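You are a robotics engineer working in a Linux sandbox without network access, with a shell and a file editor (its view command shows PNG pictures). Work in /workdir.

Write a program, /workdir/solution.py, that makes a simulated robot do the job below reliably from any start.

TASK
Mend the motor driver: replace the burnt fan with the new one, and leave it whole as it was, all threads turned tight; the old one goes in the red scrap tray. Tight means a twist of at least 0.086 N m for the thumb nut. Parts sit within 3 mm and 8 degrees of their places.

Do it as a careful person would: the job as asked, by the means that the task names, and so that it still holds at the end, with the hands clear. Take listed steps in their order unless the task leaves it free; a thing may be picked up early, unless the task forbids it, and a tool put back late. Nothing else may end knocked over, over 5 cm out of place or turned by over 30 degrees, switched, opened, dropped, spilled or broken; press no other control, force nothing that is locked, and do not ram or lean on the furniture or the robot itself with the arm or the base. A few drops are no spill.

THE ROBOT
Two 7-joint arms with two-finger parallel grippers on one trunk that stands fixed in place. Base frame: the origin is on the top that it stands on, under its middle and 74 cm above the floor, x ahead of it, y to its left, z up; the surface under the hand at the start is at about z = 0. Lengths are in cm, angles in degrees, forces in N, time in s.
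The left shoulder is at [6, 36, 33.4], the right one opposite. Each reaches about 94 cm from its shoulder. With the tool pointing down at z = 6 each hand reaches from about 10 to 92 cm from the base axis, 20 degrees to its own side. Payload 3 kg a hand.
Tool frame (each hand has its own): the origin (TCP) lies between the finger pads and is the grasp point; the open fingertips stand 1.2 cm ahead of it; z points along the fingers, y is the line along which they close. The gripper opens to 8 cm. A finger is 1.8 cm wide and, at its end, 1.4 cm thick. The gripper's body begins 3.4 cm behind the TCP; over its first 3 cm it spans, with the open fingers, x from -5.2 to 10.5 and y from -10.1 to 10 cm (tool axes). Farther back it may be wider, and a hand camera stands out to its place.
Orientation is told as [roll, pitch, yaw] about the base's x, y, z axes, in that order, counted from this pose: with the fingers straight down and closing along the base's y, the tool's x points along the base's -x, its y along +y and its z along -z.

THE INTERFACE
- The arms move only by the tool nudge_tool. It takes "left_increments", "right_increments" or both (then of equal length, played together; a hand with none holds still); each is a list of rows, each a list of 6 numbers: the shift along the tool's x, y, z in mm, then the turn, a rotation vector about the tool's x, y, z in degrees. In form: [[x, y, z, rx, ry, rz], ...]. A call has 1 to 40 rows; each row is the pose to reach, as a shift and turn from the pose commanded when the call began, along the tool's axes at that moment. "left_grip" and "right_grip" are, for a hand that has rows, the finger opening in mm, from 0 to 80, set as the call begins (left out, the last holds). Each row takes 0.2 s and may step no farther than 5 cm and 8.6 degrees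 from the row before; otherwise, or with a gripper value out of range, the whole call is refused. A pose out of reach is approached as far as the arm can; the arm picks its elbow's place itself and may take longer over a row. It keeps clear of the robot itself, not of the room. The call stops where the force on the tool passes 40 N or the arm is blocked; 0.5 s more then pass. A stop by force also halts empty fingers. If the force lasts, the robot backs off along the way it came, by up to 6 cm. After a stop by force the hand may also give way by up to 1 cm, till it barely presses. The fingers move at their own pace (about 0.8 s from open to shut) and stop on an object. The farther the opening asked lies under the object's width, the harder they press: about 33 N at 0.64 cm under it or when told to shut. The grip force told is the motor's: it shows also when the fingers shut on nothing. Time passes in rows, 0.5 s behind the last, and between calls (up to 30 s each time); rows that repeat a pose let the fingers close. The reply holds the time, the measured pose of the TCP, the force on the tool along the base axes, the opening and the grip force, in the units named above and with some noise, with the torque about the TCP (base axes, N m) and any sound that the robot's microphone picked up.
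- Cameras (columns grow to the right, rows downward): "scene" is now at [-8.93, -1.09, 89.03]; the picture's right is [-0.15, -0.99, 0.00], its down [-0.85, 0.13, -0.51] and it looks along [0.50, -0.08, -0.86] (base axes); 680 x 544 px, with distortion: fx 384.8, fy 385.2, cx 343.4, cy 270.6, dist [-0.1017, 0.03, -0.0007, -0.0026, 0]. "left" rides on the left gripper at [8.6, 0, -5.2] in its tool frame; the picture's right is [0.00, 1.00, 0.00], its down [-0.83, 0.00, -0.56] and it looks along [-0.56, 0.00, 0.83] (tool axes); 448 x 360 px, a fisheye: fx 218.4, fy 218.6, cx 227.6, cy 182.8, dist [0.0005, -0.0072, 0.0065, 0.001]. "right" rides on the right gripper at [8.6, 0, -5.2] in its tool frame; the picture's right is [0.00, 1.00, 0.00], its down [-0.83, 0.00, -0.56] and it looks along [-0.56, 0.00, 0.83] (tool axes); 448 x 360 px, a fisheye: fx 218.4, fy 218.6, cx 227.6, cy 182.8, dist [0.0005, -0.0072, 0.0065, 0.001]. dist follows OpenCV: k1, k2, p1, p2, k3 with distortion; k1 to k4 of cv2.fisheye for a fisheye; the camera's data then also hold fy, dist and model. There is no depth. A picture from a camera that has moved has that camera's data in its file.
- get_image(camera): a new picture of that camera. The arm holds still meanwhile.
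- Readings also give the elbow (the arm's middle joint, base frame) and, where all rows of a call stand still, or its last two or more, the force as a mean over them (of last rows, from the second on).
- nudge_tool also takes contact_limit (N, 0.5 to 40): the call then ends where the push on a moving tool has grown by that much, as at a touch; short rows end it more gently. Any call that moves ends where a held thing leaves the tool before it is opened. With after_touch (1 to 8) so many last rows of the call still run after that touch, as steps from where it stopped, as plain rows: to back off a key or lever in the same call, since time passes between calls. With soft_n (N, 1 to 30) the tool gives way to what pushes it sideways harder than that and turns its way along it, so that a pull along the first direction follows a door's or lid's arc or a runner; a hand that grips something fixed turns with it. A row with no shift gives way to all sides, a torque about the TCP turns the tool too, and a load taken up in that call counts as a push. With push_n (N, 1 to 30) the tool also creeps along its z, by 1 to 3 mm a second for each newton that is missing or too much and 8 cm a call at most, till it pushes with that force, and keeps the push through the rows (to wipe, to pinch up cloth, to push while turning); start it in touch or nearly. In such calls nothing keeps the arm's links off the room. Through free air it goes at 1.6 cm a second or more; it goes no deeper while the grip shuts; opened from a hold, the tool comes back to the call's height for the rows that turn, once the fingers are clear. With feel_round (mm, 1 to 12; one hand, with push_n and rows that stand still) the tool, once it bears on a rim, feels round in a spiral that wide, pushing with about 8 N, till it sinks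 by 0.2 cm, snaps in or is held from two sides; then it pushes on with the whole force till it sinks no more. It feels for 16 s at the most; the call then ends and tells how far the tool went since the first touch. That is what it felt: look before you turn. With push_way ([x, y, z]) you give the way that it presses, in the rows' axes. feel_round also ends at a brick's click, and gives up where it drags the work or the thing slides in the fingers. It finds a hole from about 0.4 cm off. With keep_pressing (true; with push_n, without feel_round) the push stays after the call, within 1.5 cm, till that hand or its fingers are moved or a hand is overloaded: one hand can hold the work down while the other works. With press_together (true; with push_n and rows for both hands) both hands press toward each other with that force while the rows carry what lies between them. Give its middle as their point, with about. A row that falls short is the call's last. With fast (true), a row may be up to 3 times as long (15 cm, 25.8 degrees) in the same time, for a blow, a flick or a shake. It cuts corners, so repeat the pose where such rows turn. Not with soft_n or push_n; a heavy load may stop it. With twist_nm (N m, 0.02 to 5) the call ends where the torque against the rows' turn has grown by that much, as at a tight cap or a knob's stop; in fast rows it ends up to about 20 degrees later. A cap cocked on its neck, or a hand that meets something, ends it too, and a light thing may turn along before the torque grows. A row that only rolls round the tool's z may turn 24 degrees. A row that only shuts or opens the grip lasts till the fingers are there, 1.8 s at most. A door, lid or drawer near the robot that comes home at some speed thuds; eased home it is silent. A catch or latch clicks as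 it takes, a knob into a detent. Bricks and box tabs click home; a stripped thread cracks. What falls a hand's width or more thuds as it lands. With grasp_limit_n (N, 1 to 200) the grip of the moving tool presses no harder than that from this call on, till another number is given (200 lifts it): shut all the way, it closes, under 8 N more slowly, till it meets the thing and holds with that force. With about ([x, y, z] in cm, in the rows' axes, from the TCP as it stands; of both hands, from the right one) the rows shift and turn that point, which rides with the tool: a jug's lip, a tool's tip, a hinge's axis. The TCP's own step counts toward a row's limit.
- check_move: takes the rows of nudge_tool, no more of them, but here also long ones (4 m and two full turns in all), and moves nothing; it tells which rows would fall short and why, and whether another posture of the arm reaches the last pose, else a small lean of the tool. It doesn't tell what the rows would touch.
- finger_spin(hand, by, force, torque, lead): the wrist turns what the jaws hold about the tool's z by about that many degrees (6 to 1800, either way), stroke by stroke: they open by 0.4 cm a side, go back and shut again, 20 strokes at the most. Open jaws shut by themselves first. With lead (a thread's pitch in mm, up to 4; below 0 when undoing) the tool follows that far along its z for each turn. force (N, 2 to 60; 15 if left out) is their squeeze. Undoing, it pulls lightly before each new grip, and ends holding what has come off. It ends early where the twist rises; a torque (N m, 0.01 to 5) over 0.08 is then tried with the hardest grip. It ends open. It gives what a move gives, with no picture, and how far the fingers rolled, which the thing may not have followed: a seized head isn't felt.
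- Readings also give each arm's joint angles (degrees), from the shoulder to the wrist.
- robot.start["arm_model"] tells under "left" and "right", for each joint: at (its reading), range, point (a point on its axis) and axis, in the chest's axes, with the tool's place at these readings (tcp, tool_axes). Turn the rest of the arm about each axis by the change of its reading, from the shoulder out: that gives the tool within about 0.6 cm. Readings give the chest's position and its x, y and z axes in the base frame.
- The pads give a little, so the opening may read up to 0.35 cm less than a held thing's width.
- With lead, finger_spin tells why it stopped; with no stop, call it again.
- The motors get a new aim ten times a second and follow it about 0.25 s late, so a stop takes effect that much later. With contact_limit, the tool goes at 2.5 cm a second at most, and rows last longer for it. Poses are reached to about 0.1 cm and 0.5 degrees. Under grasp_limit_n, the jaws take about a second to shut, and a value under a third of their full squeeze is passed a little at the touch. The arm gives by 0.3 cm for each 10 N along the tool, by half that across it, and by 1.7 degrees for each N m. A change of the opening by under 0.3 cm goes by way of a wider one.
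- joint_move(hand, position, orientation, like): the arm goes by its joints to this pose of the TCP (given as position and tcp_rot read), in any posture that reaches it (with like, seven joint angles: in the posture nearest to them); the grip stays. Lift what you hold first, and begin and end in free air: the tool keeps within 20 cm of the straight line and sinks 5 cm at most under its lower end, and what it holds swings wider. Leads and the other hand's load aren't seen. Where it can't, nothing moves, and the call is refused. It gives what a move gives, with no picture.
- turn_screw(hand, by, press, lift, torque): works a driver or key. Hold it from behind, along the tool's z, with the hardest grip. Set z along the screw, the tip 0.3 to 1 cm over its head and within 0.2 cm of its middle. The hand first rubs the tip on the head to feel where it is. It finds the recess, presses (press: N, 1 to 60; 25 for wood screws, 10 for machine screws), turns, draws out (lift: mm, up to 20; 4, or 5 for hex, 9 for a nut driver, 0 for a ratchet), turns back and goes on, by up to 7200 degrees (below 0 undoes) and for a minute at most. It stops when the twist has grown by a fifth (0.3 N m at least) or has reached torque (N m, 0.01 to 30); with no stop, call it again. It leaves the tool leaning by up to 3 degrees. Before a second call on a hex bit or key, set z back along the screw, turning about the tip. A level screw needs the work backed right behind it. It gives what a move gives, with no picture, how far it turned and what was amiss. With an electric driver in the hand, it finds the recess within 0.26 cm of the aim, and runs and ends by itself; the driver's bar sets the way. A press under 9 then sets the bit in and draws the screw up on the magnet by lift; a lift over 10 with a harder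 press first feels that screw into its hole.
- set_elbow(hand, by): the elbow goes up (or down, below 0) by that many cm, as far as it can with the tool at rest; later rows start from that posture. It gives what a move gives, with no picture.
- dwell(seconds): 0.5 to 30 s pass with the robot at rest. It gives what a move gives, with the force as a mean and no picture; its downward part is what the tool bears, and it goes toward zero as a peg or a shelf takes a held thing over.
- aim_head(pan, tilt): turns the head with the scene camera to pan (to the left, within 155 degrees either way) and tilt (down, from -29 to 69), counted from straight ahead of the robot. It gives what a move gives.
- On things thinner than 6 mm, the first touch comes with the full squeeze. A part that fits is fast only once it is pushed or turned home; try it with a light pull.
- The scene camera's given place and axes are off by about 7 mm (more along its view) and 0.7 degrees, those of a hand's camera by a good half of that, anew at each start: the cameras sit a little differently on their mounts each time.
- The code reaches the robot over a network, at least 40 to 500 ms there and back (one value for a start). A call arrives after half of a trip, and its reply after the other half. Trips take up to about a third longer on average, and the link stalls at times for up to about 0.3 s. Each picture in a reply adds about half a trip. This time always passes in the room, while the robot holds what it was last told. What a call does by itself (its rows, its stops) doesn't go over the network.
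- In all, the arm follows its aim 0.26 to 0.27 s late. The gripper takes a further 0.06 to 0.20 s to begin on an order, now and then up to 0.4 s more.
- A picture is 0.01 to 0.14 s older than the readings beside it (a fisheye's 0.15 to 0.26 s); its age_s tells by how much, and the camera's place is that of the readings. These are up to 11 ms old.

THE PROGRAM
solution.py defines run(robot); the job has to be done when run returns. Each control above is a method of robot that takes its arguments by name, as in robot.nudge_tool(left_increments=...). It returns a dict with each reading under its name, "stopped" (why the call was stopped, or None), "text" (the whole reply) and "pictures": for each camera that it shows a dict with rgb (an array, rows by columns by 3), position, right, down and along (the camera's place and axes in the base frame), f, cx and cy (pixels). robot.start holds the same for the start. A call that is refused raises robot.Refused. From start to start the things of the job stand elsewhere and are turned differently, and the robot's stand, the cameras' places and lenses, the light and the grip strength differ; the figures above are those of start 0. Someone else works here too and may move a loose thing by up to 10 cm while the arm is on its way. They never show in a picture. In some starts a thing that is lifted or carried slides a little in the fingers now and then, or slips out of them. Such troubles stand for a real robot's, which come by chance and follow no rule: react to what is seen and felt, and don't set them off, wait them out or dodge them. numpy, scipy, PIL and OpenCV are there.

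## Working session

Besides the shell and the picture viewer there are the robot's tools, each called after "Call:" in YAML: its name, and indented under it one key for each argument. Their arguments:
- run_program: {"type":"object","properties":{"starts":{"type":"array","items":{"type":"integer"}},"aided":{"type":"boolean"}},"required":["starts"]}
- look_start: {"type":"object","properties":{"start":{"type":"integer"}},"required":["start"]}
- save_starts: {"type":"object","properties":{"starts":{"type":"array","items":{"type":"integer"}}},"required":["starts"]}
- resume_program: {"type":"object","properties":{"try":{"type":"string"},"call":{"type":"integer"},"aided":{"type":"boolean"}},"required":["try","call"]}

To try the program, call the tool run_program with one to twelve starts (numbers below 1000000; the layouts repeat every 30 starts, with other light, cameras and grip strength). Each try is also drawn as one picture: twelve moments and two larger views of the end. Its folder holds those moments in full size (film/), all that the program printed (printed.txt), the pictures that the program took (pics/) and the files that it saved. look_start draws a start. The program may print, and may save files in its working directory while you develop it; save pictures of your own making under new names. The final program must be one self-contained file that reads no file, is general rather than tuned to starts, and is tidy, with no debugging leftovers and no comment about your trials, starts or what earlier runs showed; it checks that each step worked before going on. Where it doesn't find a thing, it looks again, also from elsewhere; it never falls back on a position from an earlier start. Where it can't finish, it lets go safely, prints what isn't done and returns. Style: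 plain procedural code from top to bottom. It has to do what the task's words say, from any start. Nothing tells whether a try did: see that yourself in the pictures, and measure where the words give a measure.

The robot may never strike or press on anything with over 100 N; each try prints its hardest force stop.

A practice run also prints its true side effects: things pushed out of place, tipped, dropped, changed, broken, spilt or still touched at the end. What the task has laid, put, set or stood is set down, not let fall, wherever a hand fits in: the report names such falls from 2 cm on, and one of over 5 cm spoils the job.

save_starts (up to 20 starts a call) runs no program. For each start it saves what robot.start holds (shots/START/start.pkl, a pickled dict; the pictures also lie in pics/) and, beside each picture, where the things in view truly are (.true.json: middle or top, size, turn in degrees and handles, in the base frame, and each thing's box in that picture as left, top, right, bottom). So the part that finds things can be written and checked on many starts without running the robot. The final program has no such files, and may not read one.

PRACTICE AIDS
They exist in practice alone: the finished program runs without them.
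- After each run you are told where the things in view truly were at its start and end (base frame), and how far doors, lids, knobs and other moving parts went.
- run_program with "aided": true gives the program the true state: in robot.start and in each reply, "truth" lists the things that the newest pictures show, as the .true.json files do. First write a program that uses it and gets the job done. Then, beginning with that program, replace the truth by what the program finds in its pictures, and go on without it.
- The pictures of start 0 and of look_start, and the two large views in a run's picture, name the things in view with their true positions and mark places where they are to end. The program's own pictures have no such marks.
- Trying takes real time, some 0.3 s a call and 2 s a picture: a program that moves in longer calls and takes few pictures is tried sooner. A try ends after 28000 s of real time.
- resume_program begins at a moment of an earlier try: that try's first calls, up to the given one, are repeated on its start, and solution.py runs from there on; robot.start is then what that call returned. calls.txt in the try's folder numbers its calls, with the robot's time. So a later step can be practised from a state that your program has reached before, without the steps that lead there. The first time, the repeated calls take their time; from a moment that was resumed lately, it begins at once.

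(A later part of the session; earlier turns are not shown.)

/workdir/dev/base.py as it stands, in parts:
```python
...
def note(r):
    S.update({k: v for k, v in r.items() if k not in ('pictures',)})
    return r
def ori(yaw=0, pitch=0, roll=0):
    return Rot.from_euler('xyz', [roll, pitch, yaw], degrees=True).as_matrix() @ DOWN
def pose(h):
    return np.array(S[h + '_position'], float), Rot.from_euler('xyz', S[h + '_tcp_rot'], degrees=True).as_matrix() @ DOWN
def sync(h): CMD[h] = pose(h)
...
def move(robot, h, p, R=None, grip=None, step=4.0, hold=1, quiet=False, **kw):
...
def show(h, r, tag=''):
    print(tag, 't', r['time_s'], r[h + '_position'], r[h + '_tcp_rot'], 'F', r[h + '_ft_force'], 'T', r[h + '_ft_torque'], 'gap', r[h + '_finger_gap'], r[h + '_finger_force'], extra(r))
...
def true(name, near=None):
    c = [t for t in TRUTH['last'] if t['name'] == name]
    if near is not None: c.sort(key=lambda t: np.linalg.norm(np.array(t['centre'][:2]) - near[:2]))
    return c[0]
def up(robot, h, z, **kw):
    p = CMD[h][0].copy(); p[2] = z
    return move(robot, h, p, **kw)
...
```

View /tmp/a.png

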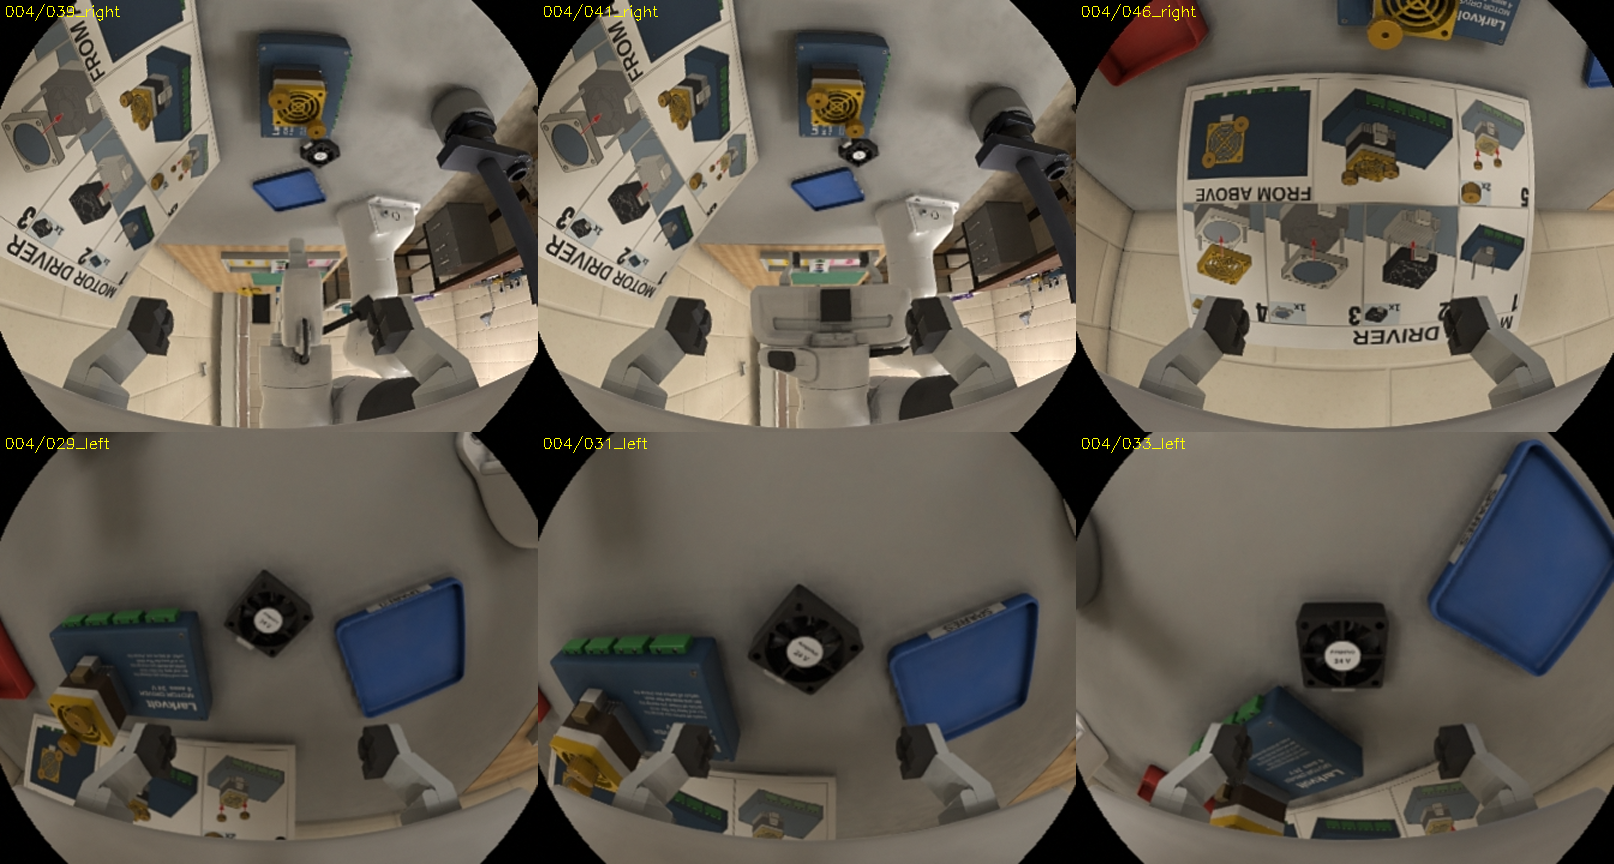

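```bash
cd /workdir; cat > dev/lay.py <<'E'
import json,numpy as np,glob
def lay(s):
    T={}
    for c in ('left','right','scene'):
        T.update({t['name']:t for t in json.load(open(f'/workdir/shots/{s}/pics/000_{c}.true.json'))['things']})
    return T
if __name__=='__main__':
  for s in range(40):
    T=lay(s)
    d=T['motor driver'];f=T['new fan'];r=T.get('new fan rotor');b=T.get('spares tray') or [t for n,t in T.items() if 'spares' in n][0];c=T['scrap tray'];l=T['motor driver leaflet']
    h=np.array(r['centre'][:2])
    print(s,'drv',d['centre'][:2],d['foot_top_z'][0],'fan',r['centre'],'plug',(f['yaw']-90+180)%360-180,'dL %.0f dR %.0f'%(np.hypot(*(h-[6,36])),np.hypot(*(h-[6,-36]))),'blue',b.get('centre',b.get('top'))[:2],b['yaw'],'red',c['centre'][:2],c['yaw'],'leaf',l['centre'][:2],l['yaw'])
E
python3 dev/lay.py
```

```text
0 drv [26.0, -1.2] 0.0 fan [21.6, 12.0, 1.0] plug -39.0 dL 29 dR 50 blue [25.6, 25.4] -65.0 red [26.2, -28.9] -84.0 leaf [47.8, -6.3] -92.0Traceback (most recent call last):
  File "/workdir/dev/lay.py", line 10, in <module>
    d=T['motor driver'];f=T['new fan'];r=T.get('new fan rotor');b=T.get('spares tray') or [t for n,t in T.items() if 'spares' in n][0];c=T['scrap tray'];l=T['motor driver leaflet']
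                                                                                          ~~~~~~~~~~~~~~~~~~~~~~~~~~~~~~~~~~~~~~~~~^^^
IndexError: list index out of range
```

```bash
cd /workdir; sed -i "s/b=T.get('spares tray') or .*\[0\];c=/b=T.get('spares tray',dict(centre=[0,0],yaw=None));c=/" dev/lay.py; python3 dev/lay.py; cat shots/1/pics/000_scene.true.json | head -c 600
```

```text
0 drv [26.0, -1.2] 0.0 fan [21.6, 12.0, 1.0] plug -39.0 dL 29 dR 50 blue [25.6, 25.4] -65.0 red [26.2, -28.9] -84.0 leaf [47.8, -6.3] -92.0
{"time_s": 0.0, "things": [{"name": "new fan", "centre": [25.2, 25.3, 1.4], "size": [5.0, 5.8, 2.0], "yaw": -159.0, "tilt": 0, "foot_top_z": [0.4, 2.4], "box": [228, 271, 253, 297]}, {"name": "dust filter", "centre": [32.1, 1.3, 7.4], "size": [5.0, 5.0, 0.9], "yaw": -90.0, "tilt": 0, "foot_top_z": [7.0, 7.9], "box": [324, 241, 343, 260]}, {"name": "fan guard", "centre": [32.1, 1.3, 8.3], "size": [5.0, 5.0, 0.9], "yaw": -90.0, "tilt": 0, "foot_top_z": [7.9, 8.8], "box": [324, 238, 343, 259]}, {"name": "thumb nut", "centre": [30.1, 3.3, 9.5], "size": [2.0, 2.0, 1.4], "yaw": -90.0, "tilt": 0, "foTraceback (most recent call last):
  File "/workdir/dev/lay.py", line 11, in <module>
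    h=np.array(r['centre'][:2])
               ~^^^^^^^^^^
TypeError: 'NoneType' object is not subscriptable
```

```bash
cd /workdir; cat > dev/lay.py <<'E'
import json,numpy as np,glob
def lay(s):
    T={}
    for c in ('left','right','scene'):
        T.update({t['name']:t for t in json.load(open(f'/workdir/shots/{s}/pics/000_{c}.true.json'))['things']})
    f=T['new fan']; a=np.radians(f['yaw']-90)
    T['hub']=np.array(f['centre'])-0.4*np.array([np.cos(a),np.sin(a),0]); T['plug']=(f['yaw']-90+180)%360-180
    return T
if __name__=='__main__':
  for s in range(40):
    T=lay(s)
    d=T['motor driver'];b=T.get('spares tray',dict(centre=[0,0],yaw=None));c=T['scrap tray'];l=T['motor driver leaflet']
    h=T['hub'][:2]
    print(s,'drv',d['centre'][:2],'fan',T['hub'].round(1),'plug',T['plug'],'dL %.0f dR %.0f'%(np.hypot(*(h-[6,36])),np.hypot(*(h-[6,-36]))),'blue',b['centre'][:2],b['yaw'],'red',c['centre'][:2],c['yaw'],'leaf',l['centre'][:2],l['yaw'])
E
python3 dev/lay.py
```

```text
0 drv [26.0, -1.2] fan [21.6 12.   1. ] plug -39.0 dL 29 dR 50 blue [25.6, 25.4] -65.0 red [26.2, -28.9] -84.0 leaf [47.8, -6.3] -92.0
1 drv [31.0, 3.8] fan [25.3 24.9  1.4] plug 111.0 dL 22 dR 64 blue [0, 0] None red [28.1, -23.5] -71.0 leaf [60.9, 10.5] -86.0
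2 drv [31.0, -6.2] fan [33.5  7.3  1. ] plug 92.0 dL 40 dR 51 blue [32.1, 20.3] -114.0 red [32.5, -30.7] -97.0 leaf [56.5, -17.9] -83.0Traceback (most recent call last):
  File "/workdir/dev/lay.py", line 12, in <module>
    d=T['motor driver'];b=T.get('spares tray',dict(centre=[0,0],yaw=None));c=T['scrap tray'];l=T['motor driver leaflet']
      ~^^^^^^^^^^^^^^^^
KeyError: 'motor driver'
```

```bash
cd /workdir; python3 - <<'E'
import json
for s in range(40):
    print(s,[t['name'] for t in json.load(open(f'/workdir/shots/{s}/pics/000_scene.true.json'))['things']])
E
```

```text
0 ['new fan', 'dust filter', 'fan guard', 'thumb nut', 'thumb nut', 'burnt fan', 'red scrap tray', 'motor driver leaflet', 'motor driver', 'new fan rotor', 'spares tray', 'scrap tray']
1 ['new fan', 'dust filter', 'fan guard', 'thumb nut', 'thumb nut', 'burnt fan', 'red scrap tray', 'motor driver leaflet', 'motor driver', 'scrap tray']
2 ['new fan', 'dust filter', 'fan guard', 'thumb nut', 'thumb nut', 'burnt fan', 'red scrap tray', 'motor driver leaflet', 'scrap tray', 'new fan rotor', 'spares tray', 'motor driver']
3 ['new fan', 'dust filter', 'fan guard', 'thumb nut', 'thumb nut', 'burnt fan', 'red scrap tray', 'motor driver leaflet']
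4 ['new fan', 'dust filter', 'fan guard', 'thumb nut', 'thumb nut', 'burnt fan', 'red scrap tray', 'motor driver leaflet', 'new fan rotor', 'scrap tray', 'motor driver', 'spares tray']
5 ['new fan', 'dust filter', 'fan guard', 'thumb nut', 'thumb nut', 'burnt fan', 'red scrap tray', 'motor driver leaflet', 'new fan rotor', 'scrap tray', 'spares tray', 'motor driver']
6 ['new fan', 'dust filter', 'fan guard', 'thumb nut', 'thumb nut', 'burnt fan', 'red scrap tray', 'motor driver leaflet', 'scrap tray', 'spares tray']
7 ['new fan', 'dust filter', 'fan guard', 'thumb nut', 'thumb nut', 'burnt fan', 'red scrap tray', 'motor driver leaflet', 'scrap tray', 'spares tray', 'new fan rotor', 'motor driver']
8 ['new fan', 'dust filter', 'fan guard', 'thumb nut', 'thumb nut', 'burnt fan', 'red scrap tray', 'motor driver leaflet', 'spares tray', 'scrap tray']
9 ['new fan', 'dust filter', 'fan guard', 'thumb nut', 'thumb nut', 'burnt fan', 'red scrap tray', 'motor driver leaflet', 'new fan rotor', 'spares tray', 'scrap tray']
10 ['new fan', 'dust filter', 'fan guard', 'thumb nut', 'thumb nut', 'burnt fan', 'red scrap tray', 'motor driver leaflet', 'scrap tray']
11 ['new fan', 'dust filter', 'fan guard', 'thumb nut', 'thumb nut', 'burnt fan', 'red scrap tray', 'motor driver leaflet', 'scrap tray']
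12 ['new fan', 'dust filter', 'fan guard', 'thumb nut', 'thumb nut', 'burnt fan', 'red scrap tray', 'motor driver leaflet', 'new fan rotor', 'spares tray']
13 ['new fan', 'dust filter', 'fan guard', 'thumb nut', 'thumb nut', 'burnt fan', 'red scrap tray', 'new fan rotor', 'motor driver leaflet', 'spares tray', 'scrap tray']
14 ['new fan', 'dust filter', 'fan guard', 'thumb nut', 'thumb nut', 'burnt fan', 'red scrap tray', 'motor driver leaflet', 'spares tray', 'motor driver', 'scrap tray']
15 ['new fan', 'dust filter', 'fan guard', 'thumb nut', 'thumb nut', 'burnt fan', 'red scrap tray', 'motor driver leaflet', 'scrap tray', 'new fan rotor', 'motor driver']
16 ['new fan', 'dust filter', 'fan guard', 'thumb nut', 'thumb nut', 'burnt fan', 'red scrap tray', 'motor driver leaflet', 'new fan rotor', 'spares tray']
17 ['new fan', 'dust filter', 'fan guard', 'thumb nut', 'thumb nut', 'burnt fan', 'red scrap tray', 'motor driver leaflet', 'spares tray', 'new fan rotor', 'scrap tray']
18 ['new fan', 'dust filter', 'fan guard', 'thumb nut', 'thumb nut', 'burnt fan', 'red scrap tray', 'motor driver leaflet', 'new fan rotor', 'scrap tray', 'spares tray', 'motor driver']
19 ['new fan', 'dust filter', 'fan guard', 'thumb nut', 'thumb nut', 'burnt fan', 'red scrap tray', 'motor driver leaflet', 'spares tray', 'new fan rotor', 'scrap tray', 'motor driver']
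20 ['new fan', 'dust filter', 'fan guard', 'thumb nut', 'thumb nut', 'burnt fan', 'red scrap tray', 'motor driver leaflet', 'scrap tray', 'motor driver', 'new fan rotor', 'spares tray']
21 ['new fan', 'dust filter', 'fan guard', 'thumb nut', 'thumb nut', 'burnt fan', 'red scrap tray', 'motor driver leaflet', 'scrap tray', 'motor driver']
22 ['new fan', 'dust filter', 'fan guard', 'thumb nut', 'thumb nut', 'burnt fan', 'red scrap tray', 'motor driver leaflet', 'new fan rotor', 'scrap tray']
23 ['new fan', 'dust filter', 'fan guard', 'thumb nut', 'thumb nut', 'burnt fan', 'red scrap tray', 'motor driver leaflet', 'spares tray']
24 ['new fan', 'dust filter', 'fan guard', 'thumb nut', 'thumb nut', 'burnt fan', 'red scrap tray', 'motor driver leaflet', 'scrap tray', 'spares tray']
25 ['new fan', 'dust filter', 'fan guard', 'thumb nut', 'thumb nut', 'burnt fan', 'red scrap tray', 'motor driver leaflet', 'scrap tray', 'motor driver', 'new fan rotor']
26 ['new fan', 'dust filter', 'fan guard', 'thumb nut', 'thumb nut', 'burnt fan', 'red scrap tray', 'motor driver leaflet']
27 ['new fan', 'dust filter', 'fan guard', 'thumb nut', 'thumb nut', 'burnt fan', 'red scrap tray', 'motor driver leaflet', 'scrap tray', 'new fan rotor', 'motor driver']
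28 ['new fan', 'dust filter', 'fan guard', 'thumb nut', 'thumb nut', 'burnt fan', 'red scrap tray', 'motor driver leaflet']
29 ['new fan', 'dust filter', 'fan guard', 'thumb nut', 'thumb nut', 'burnt fan', 'red scrap tray', 'motor driver leaflet', 'scrap tray', 'motor driver']
30 ['new fan', 'dust filter', 'fan guard', 'thumb nut', 'thumb nut', 'burnt fan', 'red scrap tray', 'motor driver leaflet', 'spares tray', 'motor driver', 'new fan rotor', 'scrap tray']
31 ['new fan', 'dust filter', 'fan guard', 'thumb nut', 'thumb nut', 'burnt fan', 'red scrap tray', 'motor driver leaflet', 'new fan rotor', 'spares tray']
32 ['new fan', 'dust filter', 'fan guard', 'thumb nut', 'thumb nut', 'burnt fan', 'red scrap tray', 'motor driver leaflet', 'scrap tray', 'motor driver', 'new fan rotor', 'spares tray']
33 ['new fan', 'dust filter', 'fan guard', 'thumb nut', 'thumb nut', 'burnt fan', 'red scrap tray', 'motor driver leaflet', 'spares tray', 'new fan rotor']
34 ['new fan', 'dust filter', 'fan guard', 'thumb nut', 'thumb nut', 'burnt fan', 'red scrap tray', 'motor driver leaflet', 'new fan rotor']
35 ['new fan', 'dust filter', 'fan guard', 'thumb nut', 'thumb nut', 'burnt fan', 'red scrap tray', 'new fan rotor', 'spares tray', 'motor driver leaflet', 'motor driver']
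36 ['new fan', 'dust filter', 'fan guard', 'thumb nut', 'thumb nut', 'burnt fan', 'red scrap tray', 'motor driver leaflet', 'scrap tray', 'spares tray']
37 ['new fan', 'dust filter', 'fan guard', 'thumb nut', 'thumb nut', 'burnt fan', 'red scrap tray', 'motor driver leaflet', 'spares tray', 'new fan rotor', 'motor driver']
38 ['new fan', 'dust filter', 'fan guard', 'thumb nut', 'thumb nut', 'burnt fan', 'red scrap tray', 'motor driver leaflet', 'spares tray', 'motor driver']
39 ['new fan', 'dust filter', 'fan guard', 'thumb nut', 'thumb nut', 'burnt fan', 'red scrap tray', 'motor driver leaflet', 'spares tray', 'new fan rotor', 'scrap tray', 'motor driver']
```

```bash
cd /workdir; cat > dev/lay.py <<'E'
import json,numpy as np,glob
def lay(s):
    T={}
    for c in ('left','right','scene'):
        T.update({t['name']:t for t in json.load(open(f'/workdir/shots/{s}/pics/000_{c}.true.json'))['things']})
    f=T['new fan']; a=np.radians(f['yaw']-90)
    T['hub']=np.array(f['centre'])-0.4*np.array([np.cos(a),np.sin(a),0]); T['plug']=(f['yaw']-90+180)%360-180
    T['stack']=np.array(T['fan guard']['centre'][:2])
    return T
if __name__=='__main__':
  for s in range(40):
    T=lay(s)
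    b=T.get('spares tray',dict(centre=[0,0],yaw=None));c=T['red scrap tray'];l=T['motor driver leaflet']
    h=T['hub'][:2]
    print(s,'stack',T['stack'],T['fan guard']['yaw'],'fan',T['hub'].round(1),'plug',T['plug'],'dL %.0f dR %.0f'%(np.hypot(*(h-[6,36])),np.hypot(*(h-[6,-36]))),'blue',b['centre'][:2],b['yaw'],'red',c['top'][:2],c['yaw'],'leaf',l['centre'][:2],l['yaw'])
E
python3 dev/lay.py
```

```text
0 stack [27.1 -3.7] -90.0 fan [21.6 12.   1. ] plug -39.0 dL 29 dR 50 blue [25.6, 25.4] -65.0 red [26.2, -28.9] -84.0 leaf [47.8, -6.3] -92.0
1 stack [32.1  1.3] -90.0 fan [25.3 24.9  1.4] plug 111.0 dL 22 dR 64 blue [0, 0] None red [28.1, -23.5] -71.0 leaf [60.9, 10.5] -86.0
2 stack [32.1 -8.7] -90.0 fan [33.5  7.3  1. ] plug 92.0 dL 40 dR 51 blue [32.1, 20.3] -114.0 red [32.5, -30.7] -97.0 leaf [56.5, -17.9] -83.0
3 stack [27.1  6.3] -90.0 fan [39.3  7.4  1. ] plug -113.0 dL 44 dR 55 blue [0, 0] None red [25.3, -13.2] -122.0 leaf [55.9, 4.2] -91.0
4 stack [22.1  1.3] -90.0 fan [32.1 18.6  1. ] plug -116.0 dL 31 dR 60 blue [18.9, 22.9] -90.0 red [24.4, -20.3] -74.0 leaf [48.5, 1.0] -87.0
5 stack [32.1  6.3] -90.0 fan [37.5 23.9  1. ] plug -171.0 dL 34 dR 68 blue [25.7, 36.6] -98.0 red [27.4, -19.7] -67.0 leaf [58.6, 8.8] -100.0
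6 stack [27.1 -3.7] -90.0 fan [14.3 18.9  1. ] plug -84.0 dL 19 dR 56 blue [29.4, 25.0] -59.0 red [23.7, -21.4] -70.0 leaf [52.0, -0.5] -84.0
7 stack [27.1  6.3] -90.0 fan [20.  22.1  1. ] plug -1.0 dL 20 dR 60 blue [20.8, 34.1] -90.0 red [28.6, -22.1] -67.0 leaf [49.5, 15.5] -92.0
8 stack [27.1  6.3] -90.0 fan [12.2 22.9  1. ] plug 103.0 dL 14 dR 59 blue [29.7, 35.1] -79.0 red [23.9, -13.4] -107.0 leaf [48.7, -3.8] -92.0
9 stack [32.1  6.3] -90.0 fan [42.9 18.7  1. ] plug 158.0 dL 41 dR 66 blue [35.5, 33.6] -59.0 red [36.0, -21.2] -78.0 leaf [59.7, 14.9] -94.0
10 stack [27.1 -3.7] -90.0 fan [25.6 25.6  1.4] plug -169.0 dL 22 dR 65 blue [0, 0] None red [25.1, -22.0] -81.0 leaf [49.5, -2.1] -89.0
11 stack [27.1 -3.7] -90.0 fan [ 9.  20.7  1. ] plug -41.0 dL 16 dR 57 blue [0, 0] None red [23.5, -22.0] -62.0 leaf [49.9, 5.5] -73.0
12 stack [22.1  6.3] -90.0 fan [30.6 24.4  1. ] plug -81.0 dL 27 dR 65 blue [22.8, 33.4] -104.0 red [21.9, -23.0] -57.0 leaf [48.9, 9.6] -100.0
13 stack [32.1  6.3] -90.0 fan [41.1 35.8  1. ] plug -18.0 dL 35 dR 80 blue [27.3, 28.9] -93.0 red [28.7, -11.9] -98.0 leaf [59.9, 14.4] -94.0
14 stack [32.1  6.3] -90.0 fan [20. 10.  1.] plug 87.0 dL 30 dR 48 blue [35.3, 34.9] -105.0 red [27.6, -18.8] -101.0 leaf [56.4, -3.3] -95.0
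15 stack [32.1  1.3] -90.0 fan [41.4 23.9  1. ] plug -180.0 dL 37 dR 70 blue [0, 0] None red [29.4, -20.5] -102.0 leaf [58.9, 3.0] -82.0
16 stack [27.1  6.3] -90.0 fan [38.6 19.2  1. ] plug 35.0 dL 37 dR 64 blue [30.8, 37.0] -88.0 red [22.0, -18.4] -76.0 leaf [55.5, 6.9] -90.0
17 stack [32.1  1.3] -90.0 fan [30.6 17.9  1. ] plug -8.0 dL 31 dR 59 blue [30.7, 31.7] -95.0 red [31.0, -22.6] -84.0 leaf [51.7, -1.0] -94.0
18 stack [27.1 -3.7] -90.0 fan [35.  31.8  1. ] plug 122.0 dL 29 dR 74 blue [27.4, 26.3] -61.0 red [21.8, -29.5] -81.0 leaf [49.4, -14.7] -77.0
19 stack [32.1  6.3] -90.0 fan [33.1 22.7  1. ] plug 70.0 dL 30 dR 65 blue [36.0, 34.9] -86.0 red [30.0, -19.8] -103.0 leaf [52.0, -6.0] -89.0
20 stack [27.1 -3.7] -90.0 fan [23.7 20.9  1.4] plug -162.0 dL 23 dR 60 blue [23.8, 18.5] -61.0 red [21.8, -21.7] -86.0 leaf [47.2, -8.9] -83.0
21 stack [27.1 -3.7] -90.0 fan [24.  23.6  1.4] plug -161.0 dL 22 dR 62 blue [0, 0] None red [30.9, -25.5] -88.0 leaf [52.1, -9.1] -84.0
22 stack [27.1  6.3] -90.0 fan [38.6 11.4  1. ] plug 143.0 dL 41 dR 58 blue [0, 0] None red [31.0, -22.0] -70.0 leaf [56.1, 6.3] -89.0
23 stack [32.1  1.3] -90.0 fan [18.5 13.1  1. ] plug -172.0 dL 26 dR 51 blue [31.0, 31.7] -99.0 red [30.7, -18.5] -56.0 leaf [54.4, -9.4] -91.0
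24 stack [27.1  6.3] -90.0 fan [13.8 17.4  1. ] plug -179.0 dL 20 dR 54 blue [24.4, 31.0] -85.0 red [30.1, -21.8] -87.0 leaf [53.8, 11.1] -82.0
25 stack [32.1 -3.7] -90.0 fan [35.5 12.4  1. ] plug 3.0 dL 38 dR 57 blue [0, 0] None red [28.9, -24.7] -72.0 leaf [54.5, 2.1] -80.0
26 stack [32.1  1.3] -90.0 fan [31.8 29.3  1.4] plug 107.0 dL 27 dR 70 blue [0, 0] None red [28.2, -23.9] -95.0 leaf [52.6, 8.7] -85.0
27 stack [32.1 -8.7] -90.0 fan [42.9 10.5  1. ] plug 97.0 dL 45 dR 59 blue [0, 0] None red [36.1, -35.5] -119.0 leaf [61.1, -12.5] -87.0
28 stack [27.1  6.3] -90.0 fan [21.2 23.4  1. ] plug 165.0 dL 20 dR 61 blue [0, 0] None red [24.8, -23.0] -94.0 leaf [51.5, 8.6] -72.0
29 stack [32.1  6.3] -90.0 fan [16.  21.5  1. ] plug -22.0 dL 18 dR 58 blue [0, 0] None red [30.9, -19.3] -86.0 leaf [54.1, -5.9] -97.0
30 stack [27.1 -3.7] -90.0 fan [21.6 12.   1. ] plug -39.0 dL 29 dR 50 blue [25.6, 25.4] -65.0 red [26.2, -28.9] -84.0 leaf [47.8, -6.3] -92.0
31 stack [32.1  1.3] -90.0 fan [25.3 24.9  1.4] plug 111.0 dL 22 dR 64 blue [23.9, 27.0] -93.0 red [28.1, -23.5] -71.0 leaf [60.9, 10.5] -86.0
32 stack [32.1 -8.7] -90.0 fan [33.5  7.3  1. ] plug 92.0 dL 40 dR 51 blue [32.1, 20.3] -114.0 red [32.5, -30.7] -97.0 leaf [56.5, -17.9] -83.0
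33 stack [27.1  6.3] -90.0 fan [39.3  7.4  1. ] plug -113.0 dL 44 dR 55 blue [23.9, 27.6] -65.0 red [25.3, -13.2] -122.0 leaf [55.9, 4.2] -91.0
34 stack [22.1  1.3] -90.0 fan [32.1 18.6  1. ] plug -116.0 dL 31 dR 60 blue [0, 0] None red [24.4, -20.3] -74.0 leaf [48.5, 1.0] -87.0
35 stack [32.1  6.3] -90.0 fan [37.5 23.9  1. ] plug -171.0 dL 34 dR 68 blue [25.8, 36.6] -98.0 red [27.4, -19.7] -67.0 leaf [58.6, 8.8] -100.0
36 stack [27.1 -3.7] -90.0 fan [14.3 18.9  1. ] plug -84.0 dL 19 dR 56 blue [29.4, 25.0] -59.0 red [23.7, -21.4] -70.0 leaf [52.0, -0.5] -84.0
37 stack [27.1  6.3] -90.0 fan [20.  22.1  1. ] plug -1.0 dL 20 dR 60 blue [20.8, 34.1] -90.0 red [28.6, -22.1] -67.0 leaf [49.5, 15.5] -92.0
38 stack [27.1  6.3] -90.0 fan [12.2 22.9  1. ] plug 103.0 dL 14 dR 59 blue [29.7, 35.1] -79.0 red [23.9, -13.4] -107.0 leaf [48.7, -3.8] -92.0
39 stack [32.1  6.3] -90.0 fan [42.9 18.7  1. ] plug 158.0 dL 41 dR 66 blue [35.5, 33.6] -59.0 red [36.0, -21.2] -78.0 leaf [59.7, 14.9] -94.0
```

```bash
cd /workdir; cp dev/base.py solution.py; cat >> solution.py <<'E'
def chk(robot,h,pts):
    p0,R0=CMD[h]; rows=[]
    for p,yaw in pts:
        rows.append([float(v) for v in np.r_[R0.T@(np.array(p)-p0)*10,Rot.from_matrix(R0.T@ori(yaw)).as_rotvec(degrees=True)]])
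    r=robot.check_move(**{h+'_increments':rows})
    return r
def run(robot):
    note(robot.start)
    for h in ('left','right'):
        sync(h); up(robot,h,36)
    move(robot,'left',[40,50,36],ori(0)); move(robot,'right',[30,-5,30],ori(0)); up(robot,'right',16)
    r=chk(robot,'right',[([9,20.7,16],49),([9,20.7,1.8],49)]); print({k:v for k,v in r.items()})
    for xy,pl in (((9,20.7),-41),((12.2,22.9),103),((14.3,18.9),-84),((13.8,17.4),-179),((16,21.5),-22),((25.3,24.9),111),((31.8,29.3),107),((35,31.8),122),((41.1,35.8),-18),((8,10),0),((12,30),0),((20,36),0)):
        for k in range(2):
            yaw=(pl+180*k+59)%360-59
            if yaw>179: yaw-=0
            pts=[([30,-5,16],yaw/2),([xy[0],xy[1],16],yaw),([xy[0],xy[1],1.8],yaw)]
            print('R',xy,yaw,chk(robot,'right',pts)['text'].replace('\n',' / '))
    robot.get_image(camera='scene')
    up(robot,'right',30); move(robot,'right',[40,-50,36]); move(robot,'left',[30,5,30]); up(robot,'left',16)
    for xy in ((9,20.7),(16,21.5),(20,20),(22,22),(25,25),(28,28),(31,30),(34,36),(22,-30),(22,-13),(36,-36),(12,8),(12,-10),(15,12)):
        pts=[([xy[0],xy[1],16],-30),([xy[0],xy[1],1.8],-30)]
        print('L',xy,chk(robot,'left',pts)['text'].replace('\n',' / '))
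    robot.get_image(camera='scene')
E
```

```text
(no output)
```

Call:
run_program:
  starts: [0]
  aided: true

```text
start 0: the program ran to its end; ended at 22 s after 50 calls; force stops 0; side effects: none; picture: runs/013_start0/film.png
truly, at the start (base frame, cm): new fan middle [21.9, 11.7, 1.0], turned 51.0 degrees; dust filter middle [27.1, -3.7, 7.4], turned -90.0 degrees; fan guard middle [27.1, -3.7, 8.3], turned -90.0 degrees; thumb nut middle [25.1, -1.7, 9.5], turned -90.0 degrees; thumb nut middle [29.1, -5.7, 9.5], turned -90.0 degrees; burnt fan middle [26.7, -3.7, 6.0], turned -90.0 degrees; red scrap tray top [26.2, -28.9, 0.4], turned -84.0 degrees; motor driver leaflet middle [47.8, -6.3, 13.3], turned -92.0 degrees; motor driver middle [26.0, -1.2, 4.8], turned -90.0 degrees; new fan rotor middle [21.6, 12.0, 1.0], turned to -0.0 degrees (shut 0.0, open 360.0); spares tray middle [25.6, 25.4, 0.7], turned -65.0 degrees; scrap tray middle [26.2, -28.9, 1.5], turned -84.0 degrees
truly, at the end (base frame, cm): new fan middle [21.9, 11.7, 1.0], turned 51.0 degrees; dust filter middle [27.1, -3.7, 7.4], turned -90.0 degrees; fan guard middle [27.1, -3.7, 8.3], turned -90.0 degrees; thumb nut middle [25.1, -1.7, 9.5], turned -90.0 degrees; thumb nut middle [29.1, -5.7, 9.5], turned -90.0 degrees; burnt fan middle [26.7, -3.7, 6.0], turned -90.0 degrees; red scrap tray top [26.2, -28.9, 0.4], turned -84.0 degrees; motor driver middle [26.0, -1.2, 4.8], turned -90.0 degrees; new fan rotor middle [21.6, 12.0, 1.0], turned to -0.0 degrees (shut 0.0, open 360.0); motor driver leaflet middle [47.8, -6.3, 13.3], turned -92.0 degrees; spares tray middle [25.6, 25.4, 0.7], turned -65.0 degrees; scrap tray middle [26.2, -28.9, 1.5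], turned -84.0 degrees
truly, parts that move: new fan rotor turns from 0 (shut) to 360 (open) degrees: -0 at the start, -0 to -0 on the way, -0 at the end
0.0, -0.01, 0.01] gap 8.0 0.0 
move->[ 40. -50.  36.] t 16.2 [39.99, -49.87, 35.82] [0.1, -0.1, 0.0] F [0.6, 0.5, -0.5] T [0.02, 0.04, 0.03] gap 8.0 0.0 
move->[30.  5. 30.] t 19.4 [29.97, 4.96, 29.79] [0.1, 0.0, 0.0] F [-0.1, 0.0, -0.2] T [0.0, 0.0, 0.01] gap 8.01 0.0 
move->[30.  5. 16.] t 20.9 [29.84, 4.87, 15.85] [0.0, 0.0, 0.0] F [-0.2, -0.2, 0.5] T [0.0, 0.02, 0.04] gap 8.01 0.1 
L (9, 20.7) left hand would fall short: row 1, 2 (row 1: joint 2, 4 at its end (1 is at the shoulder); short by 11.7 cm and 13.0 degrees; no clear posture reaches the last pose from here; it does with the tool turned by [15.0, 26.0, 0.0] degrees about the base axes)
L (16, 21.5) left hand would fall short: row 1, 2 (row 1: joint 4 at its end (1 is at the shoulder); short by 8.1 cm and 11.0 degrees; no clear posture reaches the last pose from here; it does with the tool turned by [15.0, 26.0, 0.0] degrees about the base axes)
L (20, 20) left hand would fall short: row 1, 2 (row 1: joint 4 at its end (1 is at the shoulder); short by 5.1 cm and 9.0 degrees; another posture of the arm reaches the last pose)
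L (22, 22) left hand would fall short: row 1, 2 (row 1: joint 4 at its end (1 is at the shoulder); short by 5.3 cm and 9.0 degrees; no clear posture reaches the last pose from here; it does with the tool turned by [-4.0, 14.0, 0.0] degrees about the base axes)
L (25, 25) left hand would fall short: row 1, 2 (row 1: joint 2, 4 at its end (1 is at the shoulder); short by 4.7 cm and 7.0 degrees; another posture of the arm reaches the last pose)
L (28, 28) left hand would fall short: row 1, 2 (row 1: joint 2, 4 at its end (1 is at the shoulder); short by 3.8 cm and 5.0 degrees; another posture of the arm reaches the last pose)
L (31, 30) left hand would fall short: row 2 (row 2: the arm would meet the robot's body; short by 13.9 cm and 0.0 degrees; another posture of the arm reaches the last pose)
L (34, 36) every row is in reach
L (22, -30) left hand would fall short: row 2 (row 2: the arm would meet the robot's body; short by 9.0 cm and 0.0 degrees; no clear posture reaches the last pose from here; it does with the tool turned by [-13.0, 7.0, 0.0] degrees about the base axes)
L (22, -13) every row is in reach
L (36, -36) every row is in reach
L (12, 8) left hand would fall short: row 2 (row 2: the arm would meet the robot's body; short by 3.4 cm and 0.0 degrees; another posture of the arm reaches the last pose)
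L (12, -10) every row is in reach
L (15, 12) every row is in reach
```

```bash
cd /workdir; cat runs/013_start0/printed.txt | cut -c1-700
```

```text
move->[55.41  8.   36.  ] t 1.2 [55.39, 8.04, 35.92] [0.0, 0.0, 0.0] F [0.7, -0.2, 0.5] T [0.04, -0.01, 0.02] gap 8.01 0.0 
move->[ 52.52 -37.69  36.  ] t 2.2 [52.53, -37.69, 36.04] [-0.2, 0.1, 0.1] F [0.4, 1.1, -0.1] T [0.03, -0.01, -0.01] gap 8.0 0.1 
move->[40. 50. 36.] t 5.5 [40.0, 49.94, 36.13] [0.0, 0.0, 0.0] F [-0.2, -0.2, 0.0] T [-0.01, 0.01, -0.02] gap 8.01 0.0 
move->[30. -5. 30.] t 8.5 [29.96, -5.09, 29.98] [0.0, -0.1, 0.0] F [-0.3, -0.1, -0.1] T [-0.02, 0.02, 0.02] gap 8.0 0.1 
move->[30. -5. 16.] t 10.1 [30.16, -5.05, 16.0] [0.0, -0.1, 0.0] F [0.6, 0.2, 1.1] T [0.02, -0.02, -0.01] gap 8.0 0.1 
{'stopped': None, 'text': 'right hand would fall short: row 1, 2 (row 1: the arm would meet the other arm; short by 3.1 cm and 4.0 degrees; no clear posture reaches the last pose from here; it does with the tool turned by [30.0, 2.0, 0.0] degrees about the base axes)', 'right hand would fall short': 'row 1, 2 (row 1: the arm would meet the other arm; short by 3.1 cm and 4.0 degrees; no clear posture reaches the last pose from here; it does with the tool turned by [30.0, 2.0, 0.0] degrees about the base axes)', 'truth': [{'name': 'new fan', 'centre': [21.9, 11.7, 1.0], 'size': [5.0, 5.8, 2.0], 'yaw': 51.0, 'tilt': 0, 'foot_top_z': [0.0, 2.0]}, {'name': 'dust filter', 'centre': [27.1, -3.7, 7.
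R (9, 20.7) -41 right hand would fall short: row 2, 3 (row 2: the arm would meet the other arm; short by 3.2 cm and 2.0 degrees; no clear posture reaches the last pose from here; it does with the tool turned by [20.0, 23.0, 0.0] degrees about the base axes)
R (9, 20.7) 139 right hand would fall short: row 2, 3 (row 2: the arm would meet the other arm; short by 3.4 cm and 7.0 degrees; no clear posture reaches the last pose from here; it does with the tool turned by [-1.0, 15.0, 0.0] degrees about the base axes)
R (12.2, 22.9) 103 right hand would fall short: row 2, 3 (row 2: the arm would meet the other arm; short by 2.6 cm and 4.0 degrees; no clear posture reaches the last pose from here; it does with the tool turned by [16.0, 25.0, 0.0] degrees about the base axes)
R (12.2, 22.9) 283 right hand would fall short: row 2, 3 (row 2: the arm would meet the other arm; short by 3.6 cm and 24.0 degrees; no clear posture reaches the last pose from here)
R (14.3, 18.9) 276 right hand would fall short: row 2, 3 (row 2: the arm would meet the robot's body; short by 2.0 cm and 16.0 degrees; no clear posture reaches the last pose from here; it does with the tool turned by [9.0, 12.0, 0.0] degrees about the base axes)
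R (14.3, 18.9) 96 every row is in reach
R (13.8, 17.4) 181 right hand would fall short: row 2, 3 (row 2: the arm would meet the robot's body; short by 9.7 cm and 96.0 degrees; another posture of the arm reaches the last pose)
R (13.8, 17.4) 1 every row is in reach
R (16, 21.5) -22 right hand would fall short: row 3 (row 3: the arm would meet the robot's body; short by 8.5 cm and 0.0 degrees; no clear posture reaches the last pose from here; it does with the tool turned by [14.0, 6.0, 0.0] degrees about the base axes)
R (16, 21.5) 158 every row is in reach
R (25.3, 24.9) 111 every row is in reach
R (25.3, 24.9) 291 right hand would fall short: row 2, 3 (row 2: the arm would meet the other arm; short by 1.2 cm and 9.0 degrees; another posture of the arm reaches the last pose)
R (31.8, 29.3) 107 every row is in reach
R (31.8, 29.3) 287 every row is in reach
R (35, 31.8) 122 every row is in reach
R (35, 31.8) -58 every row is in reach
R (41.1, 35.8) -18 right hand would fall short: row 2 (row 2: the arm would meet the other arm; short by 0.4 cm and 0.0 degrees; another posture of the arm reaches the last pose)
R (41.1, 35.8) 162 right hand would fall short: row 2 (row 2: the arm would meet the other arm; short by 0.5 cm and 1.0 degrees; another posture of the arm reaches the last pose)
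R (8, 10) 0 every row is in reach
R (8, 10) 180 every row is in reach
R (12, 30) 0 right hand would fall short: row 2, 3 (row 2: the arm would meet the other arm; short by 7.5 cm and 0.0 degrees; no clear posture reaches the last pose from here)
R (12, 30) 180 right hand would fall short: row 2, 3 (row 2: the arm would meet the other arm; short by 7.5 cm and 17.0 degrees; no clear posture reaches the last pose from here)
R (20, 36) 0 right hand would fall short: row 2, 3 (row 2: the arm would meet the other arm; short by 7.1 cm and 0.0 degrees; no clear posture reaches the last pose from here)
R (20, 36) 180 right hand would fall short: row 2, 3 (row 2: the arm would meet the other arm; short by 4.8 cm and 10.0 degrees; no clear posture reaches the last pose from here; it does with the tool turned by [21.0, 21.0, 0.0] degrees about the base axes)
move->[30. -5. 30.] t 13.0 [29.9, -5.06, 29.91] [0.1, -0.2, 0.0] F [-1.2, 0.3, 0.5] T [0.0, -0.01, 0.01] gap 8.0 0.0 
move->[ 40. -50.  36.] t 16.2 [39.99, -49.87, 35.82] [0.1, -0.1, 0.0] F [0.6, 0.5, -0.5] T [0.02, 0.04, 0.03] gap 8.0 0.0 
move->[30.  5. 30.] t 19.4 [29.97, 4.96, 29.79] [0.1, 0.0, 0.0] F [-0.1, 0.0, -0.2] T [0.0, 0.0, 0.01] gap 8.01 0.0 
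move->[30.  5. 16.] t 20.9 [29.84, 4.87, 15.85] [0.0, 0.0, 0.0] F [-0.2, -0.2, 0.5] T [0.0, 0.02, 0.04] gap 8.01 0.1 
L (9, 20.7) left hand would fall short: row 1, 2 (row 1: joint 2, 4 at its end (1 is at the shoulder); short by 11.7 cm and 13.0 degrees; no clear posture reaches the last pose from here; it does with the tool turned by [15.0, 26.0, 0.0] degrees about the base axes)
L (16, 21.5) left hand would fall short: row 1, 2 (row 1: joint 4 at its end (1 is at the shoulder); short by 8.1 cm and 11.0 degrees; no clear posture reaches the last pose from here; it does with the tool turned by [15.0, 26.0, 0.0] degrees about the base axes)
L (20, 20) left hand would fall short: row 1, 2 (row 1: joint 4 at its end (1 is at the shoulder); short by 5.1 cm and 9.0 degrees; another posture of the arm reaches the last pose)
L (22, 22) left hand would fall short: row 1, 2 (row 1: joint 4 at its end (1 is at the shoulder); short by 5.3 cm and 9.0 degrees; no clear posture reaches the last pose from here; it does with the tool turned by [-4.0, 14.0, 0.0] degrees about the base axes)
L (25, 25) left hand would fall short: row 1, 2 (row 1: joint 2, 4 at its end (1 is at the shoulder); short by 4.7 cm and 7.0 degrees; another posture of the arm reaches the last pose)
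L (28, 28) left hand would fall short: row 1, 2 (row 1: joint 2, 4 at its end (1 is at the shoulder); short by 3.8 cm and 5.0 degrees; another posture of the arm reaches the last pose)
L (31, 30) left hand would fall short: row 2 (row 2: the arm would meet the robot's body; short by 13.9 cm and 0.0 degrees; another posture of the arm reaches the last pose)
L (34, 36) every row is in reach
L (22, -30) left hand would fall short: row 2 (row 2: the arm would meet the robot's body; short by 9.0 cm and 0.0 degrees; no clear posture reaches the last pose from here; it does with the tool turned by [-13.0, 7.0, 0.0] degrees about the base axes)
L (22, -13) every row is in reach
L (36, -36) every row is in reach
L (12, 8) left hand would fall short: row 2 (row 2: the arm would meet the robot's body; short by 3.4 cm and 0.0 degrees; another posture of the arm reaches the last pose)
L (12, -10) every row is in reach
L (15, 12) every row is in reach
```

```bash
cd /workdir; cp dev/base.py solution.py; cat >> solution.py <<'E'
def run(robot):
    note(robot.start)
    g=[t for t in robot.start['truth'] if t['name']=='fan guard'][0]['centre']; c=np.array([g[0],g[1],0])
    for h in ('left','right'):
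        sync(h); up(robot,h,max(34,CMD[h][0][2]),quiet=True)
    move(robot,'left',[42,44,36],ori(0)); move(robot,'right',[42,-42,36],ori(0))
    robot.get_image(camera='scene')
    for h,sg in (('left',1),('right',-1)):
        move(robot,h,c+[0,0,32]); last=0
        for yaw,off,z in ((0,4.6,18),(0,4.6,12.8),(0,0,12.3),(45,4.6,12.8),(-90,0,12.3),(-90,4.6,12.8),(-180,4.6,12.8),(-180,0,12.3),(-180,2,18)):
            R=ori(yaw*sg)
            r=move(robot,h,c+[0,0,z]-off*R[:,0],R,grip=80)
            r=note(robot.dwell(seconds=0.5)); show(h,r,'   dwell')
            p=robot.get_image(camera=h)['pictures'][h]
            print('   tcp from cam',np.round(np.array(p['position'])-pose(h)[1]@[8.6,0,-5.2],3),p['age_s'])
        move(robot,h,c+[0,0,25],ori(-90*sg));move(robot,h,c+[0,0,34],ori(0)); move(robot,h,[42,43*sg,36])
    robot.aim_head(pan=70,tilt=40); robot.get_image(camera='scene')
    robot.aim_head(pan=-60,tilt=40); robot.get_image(camera='scene')
E
```

```text
(no output)
```

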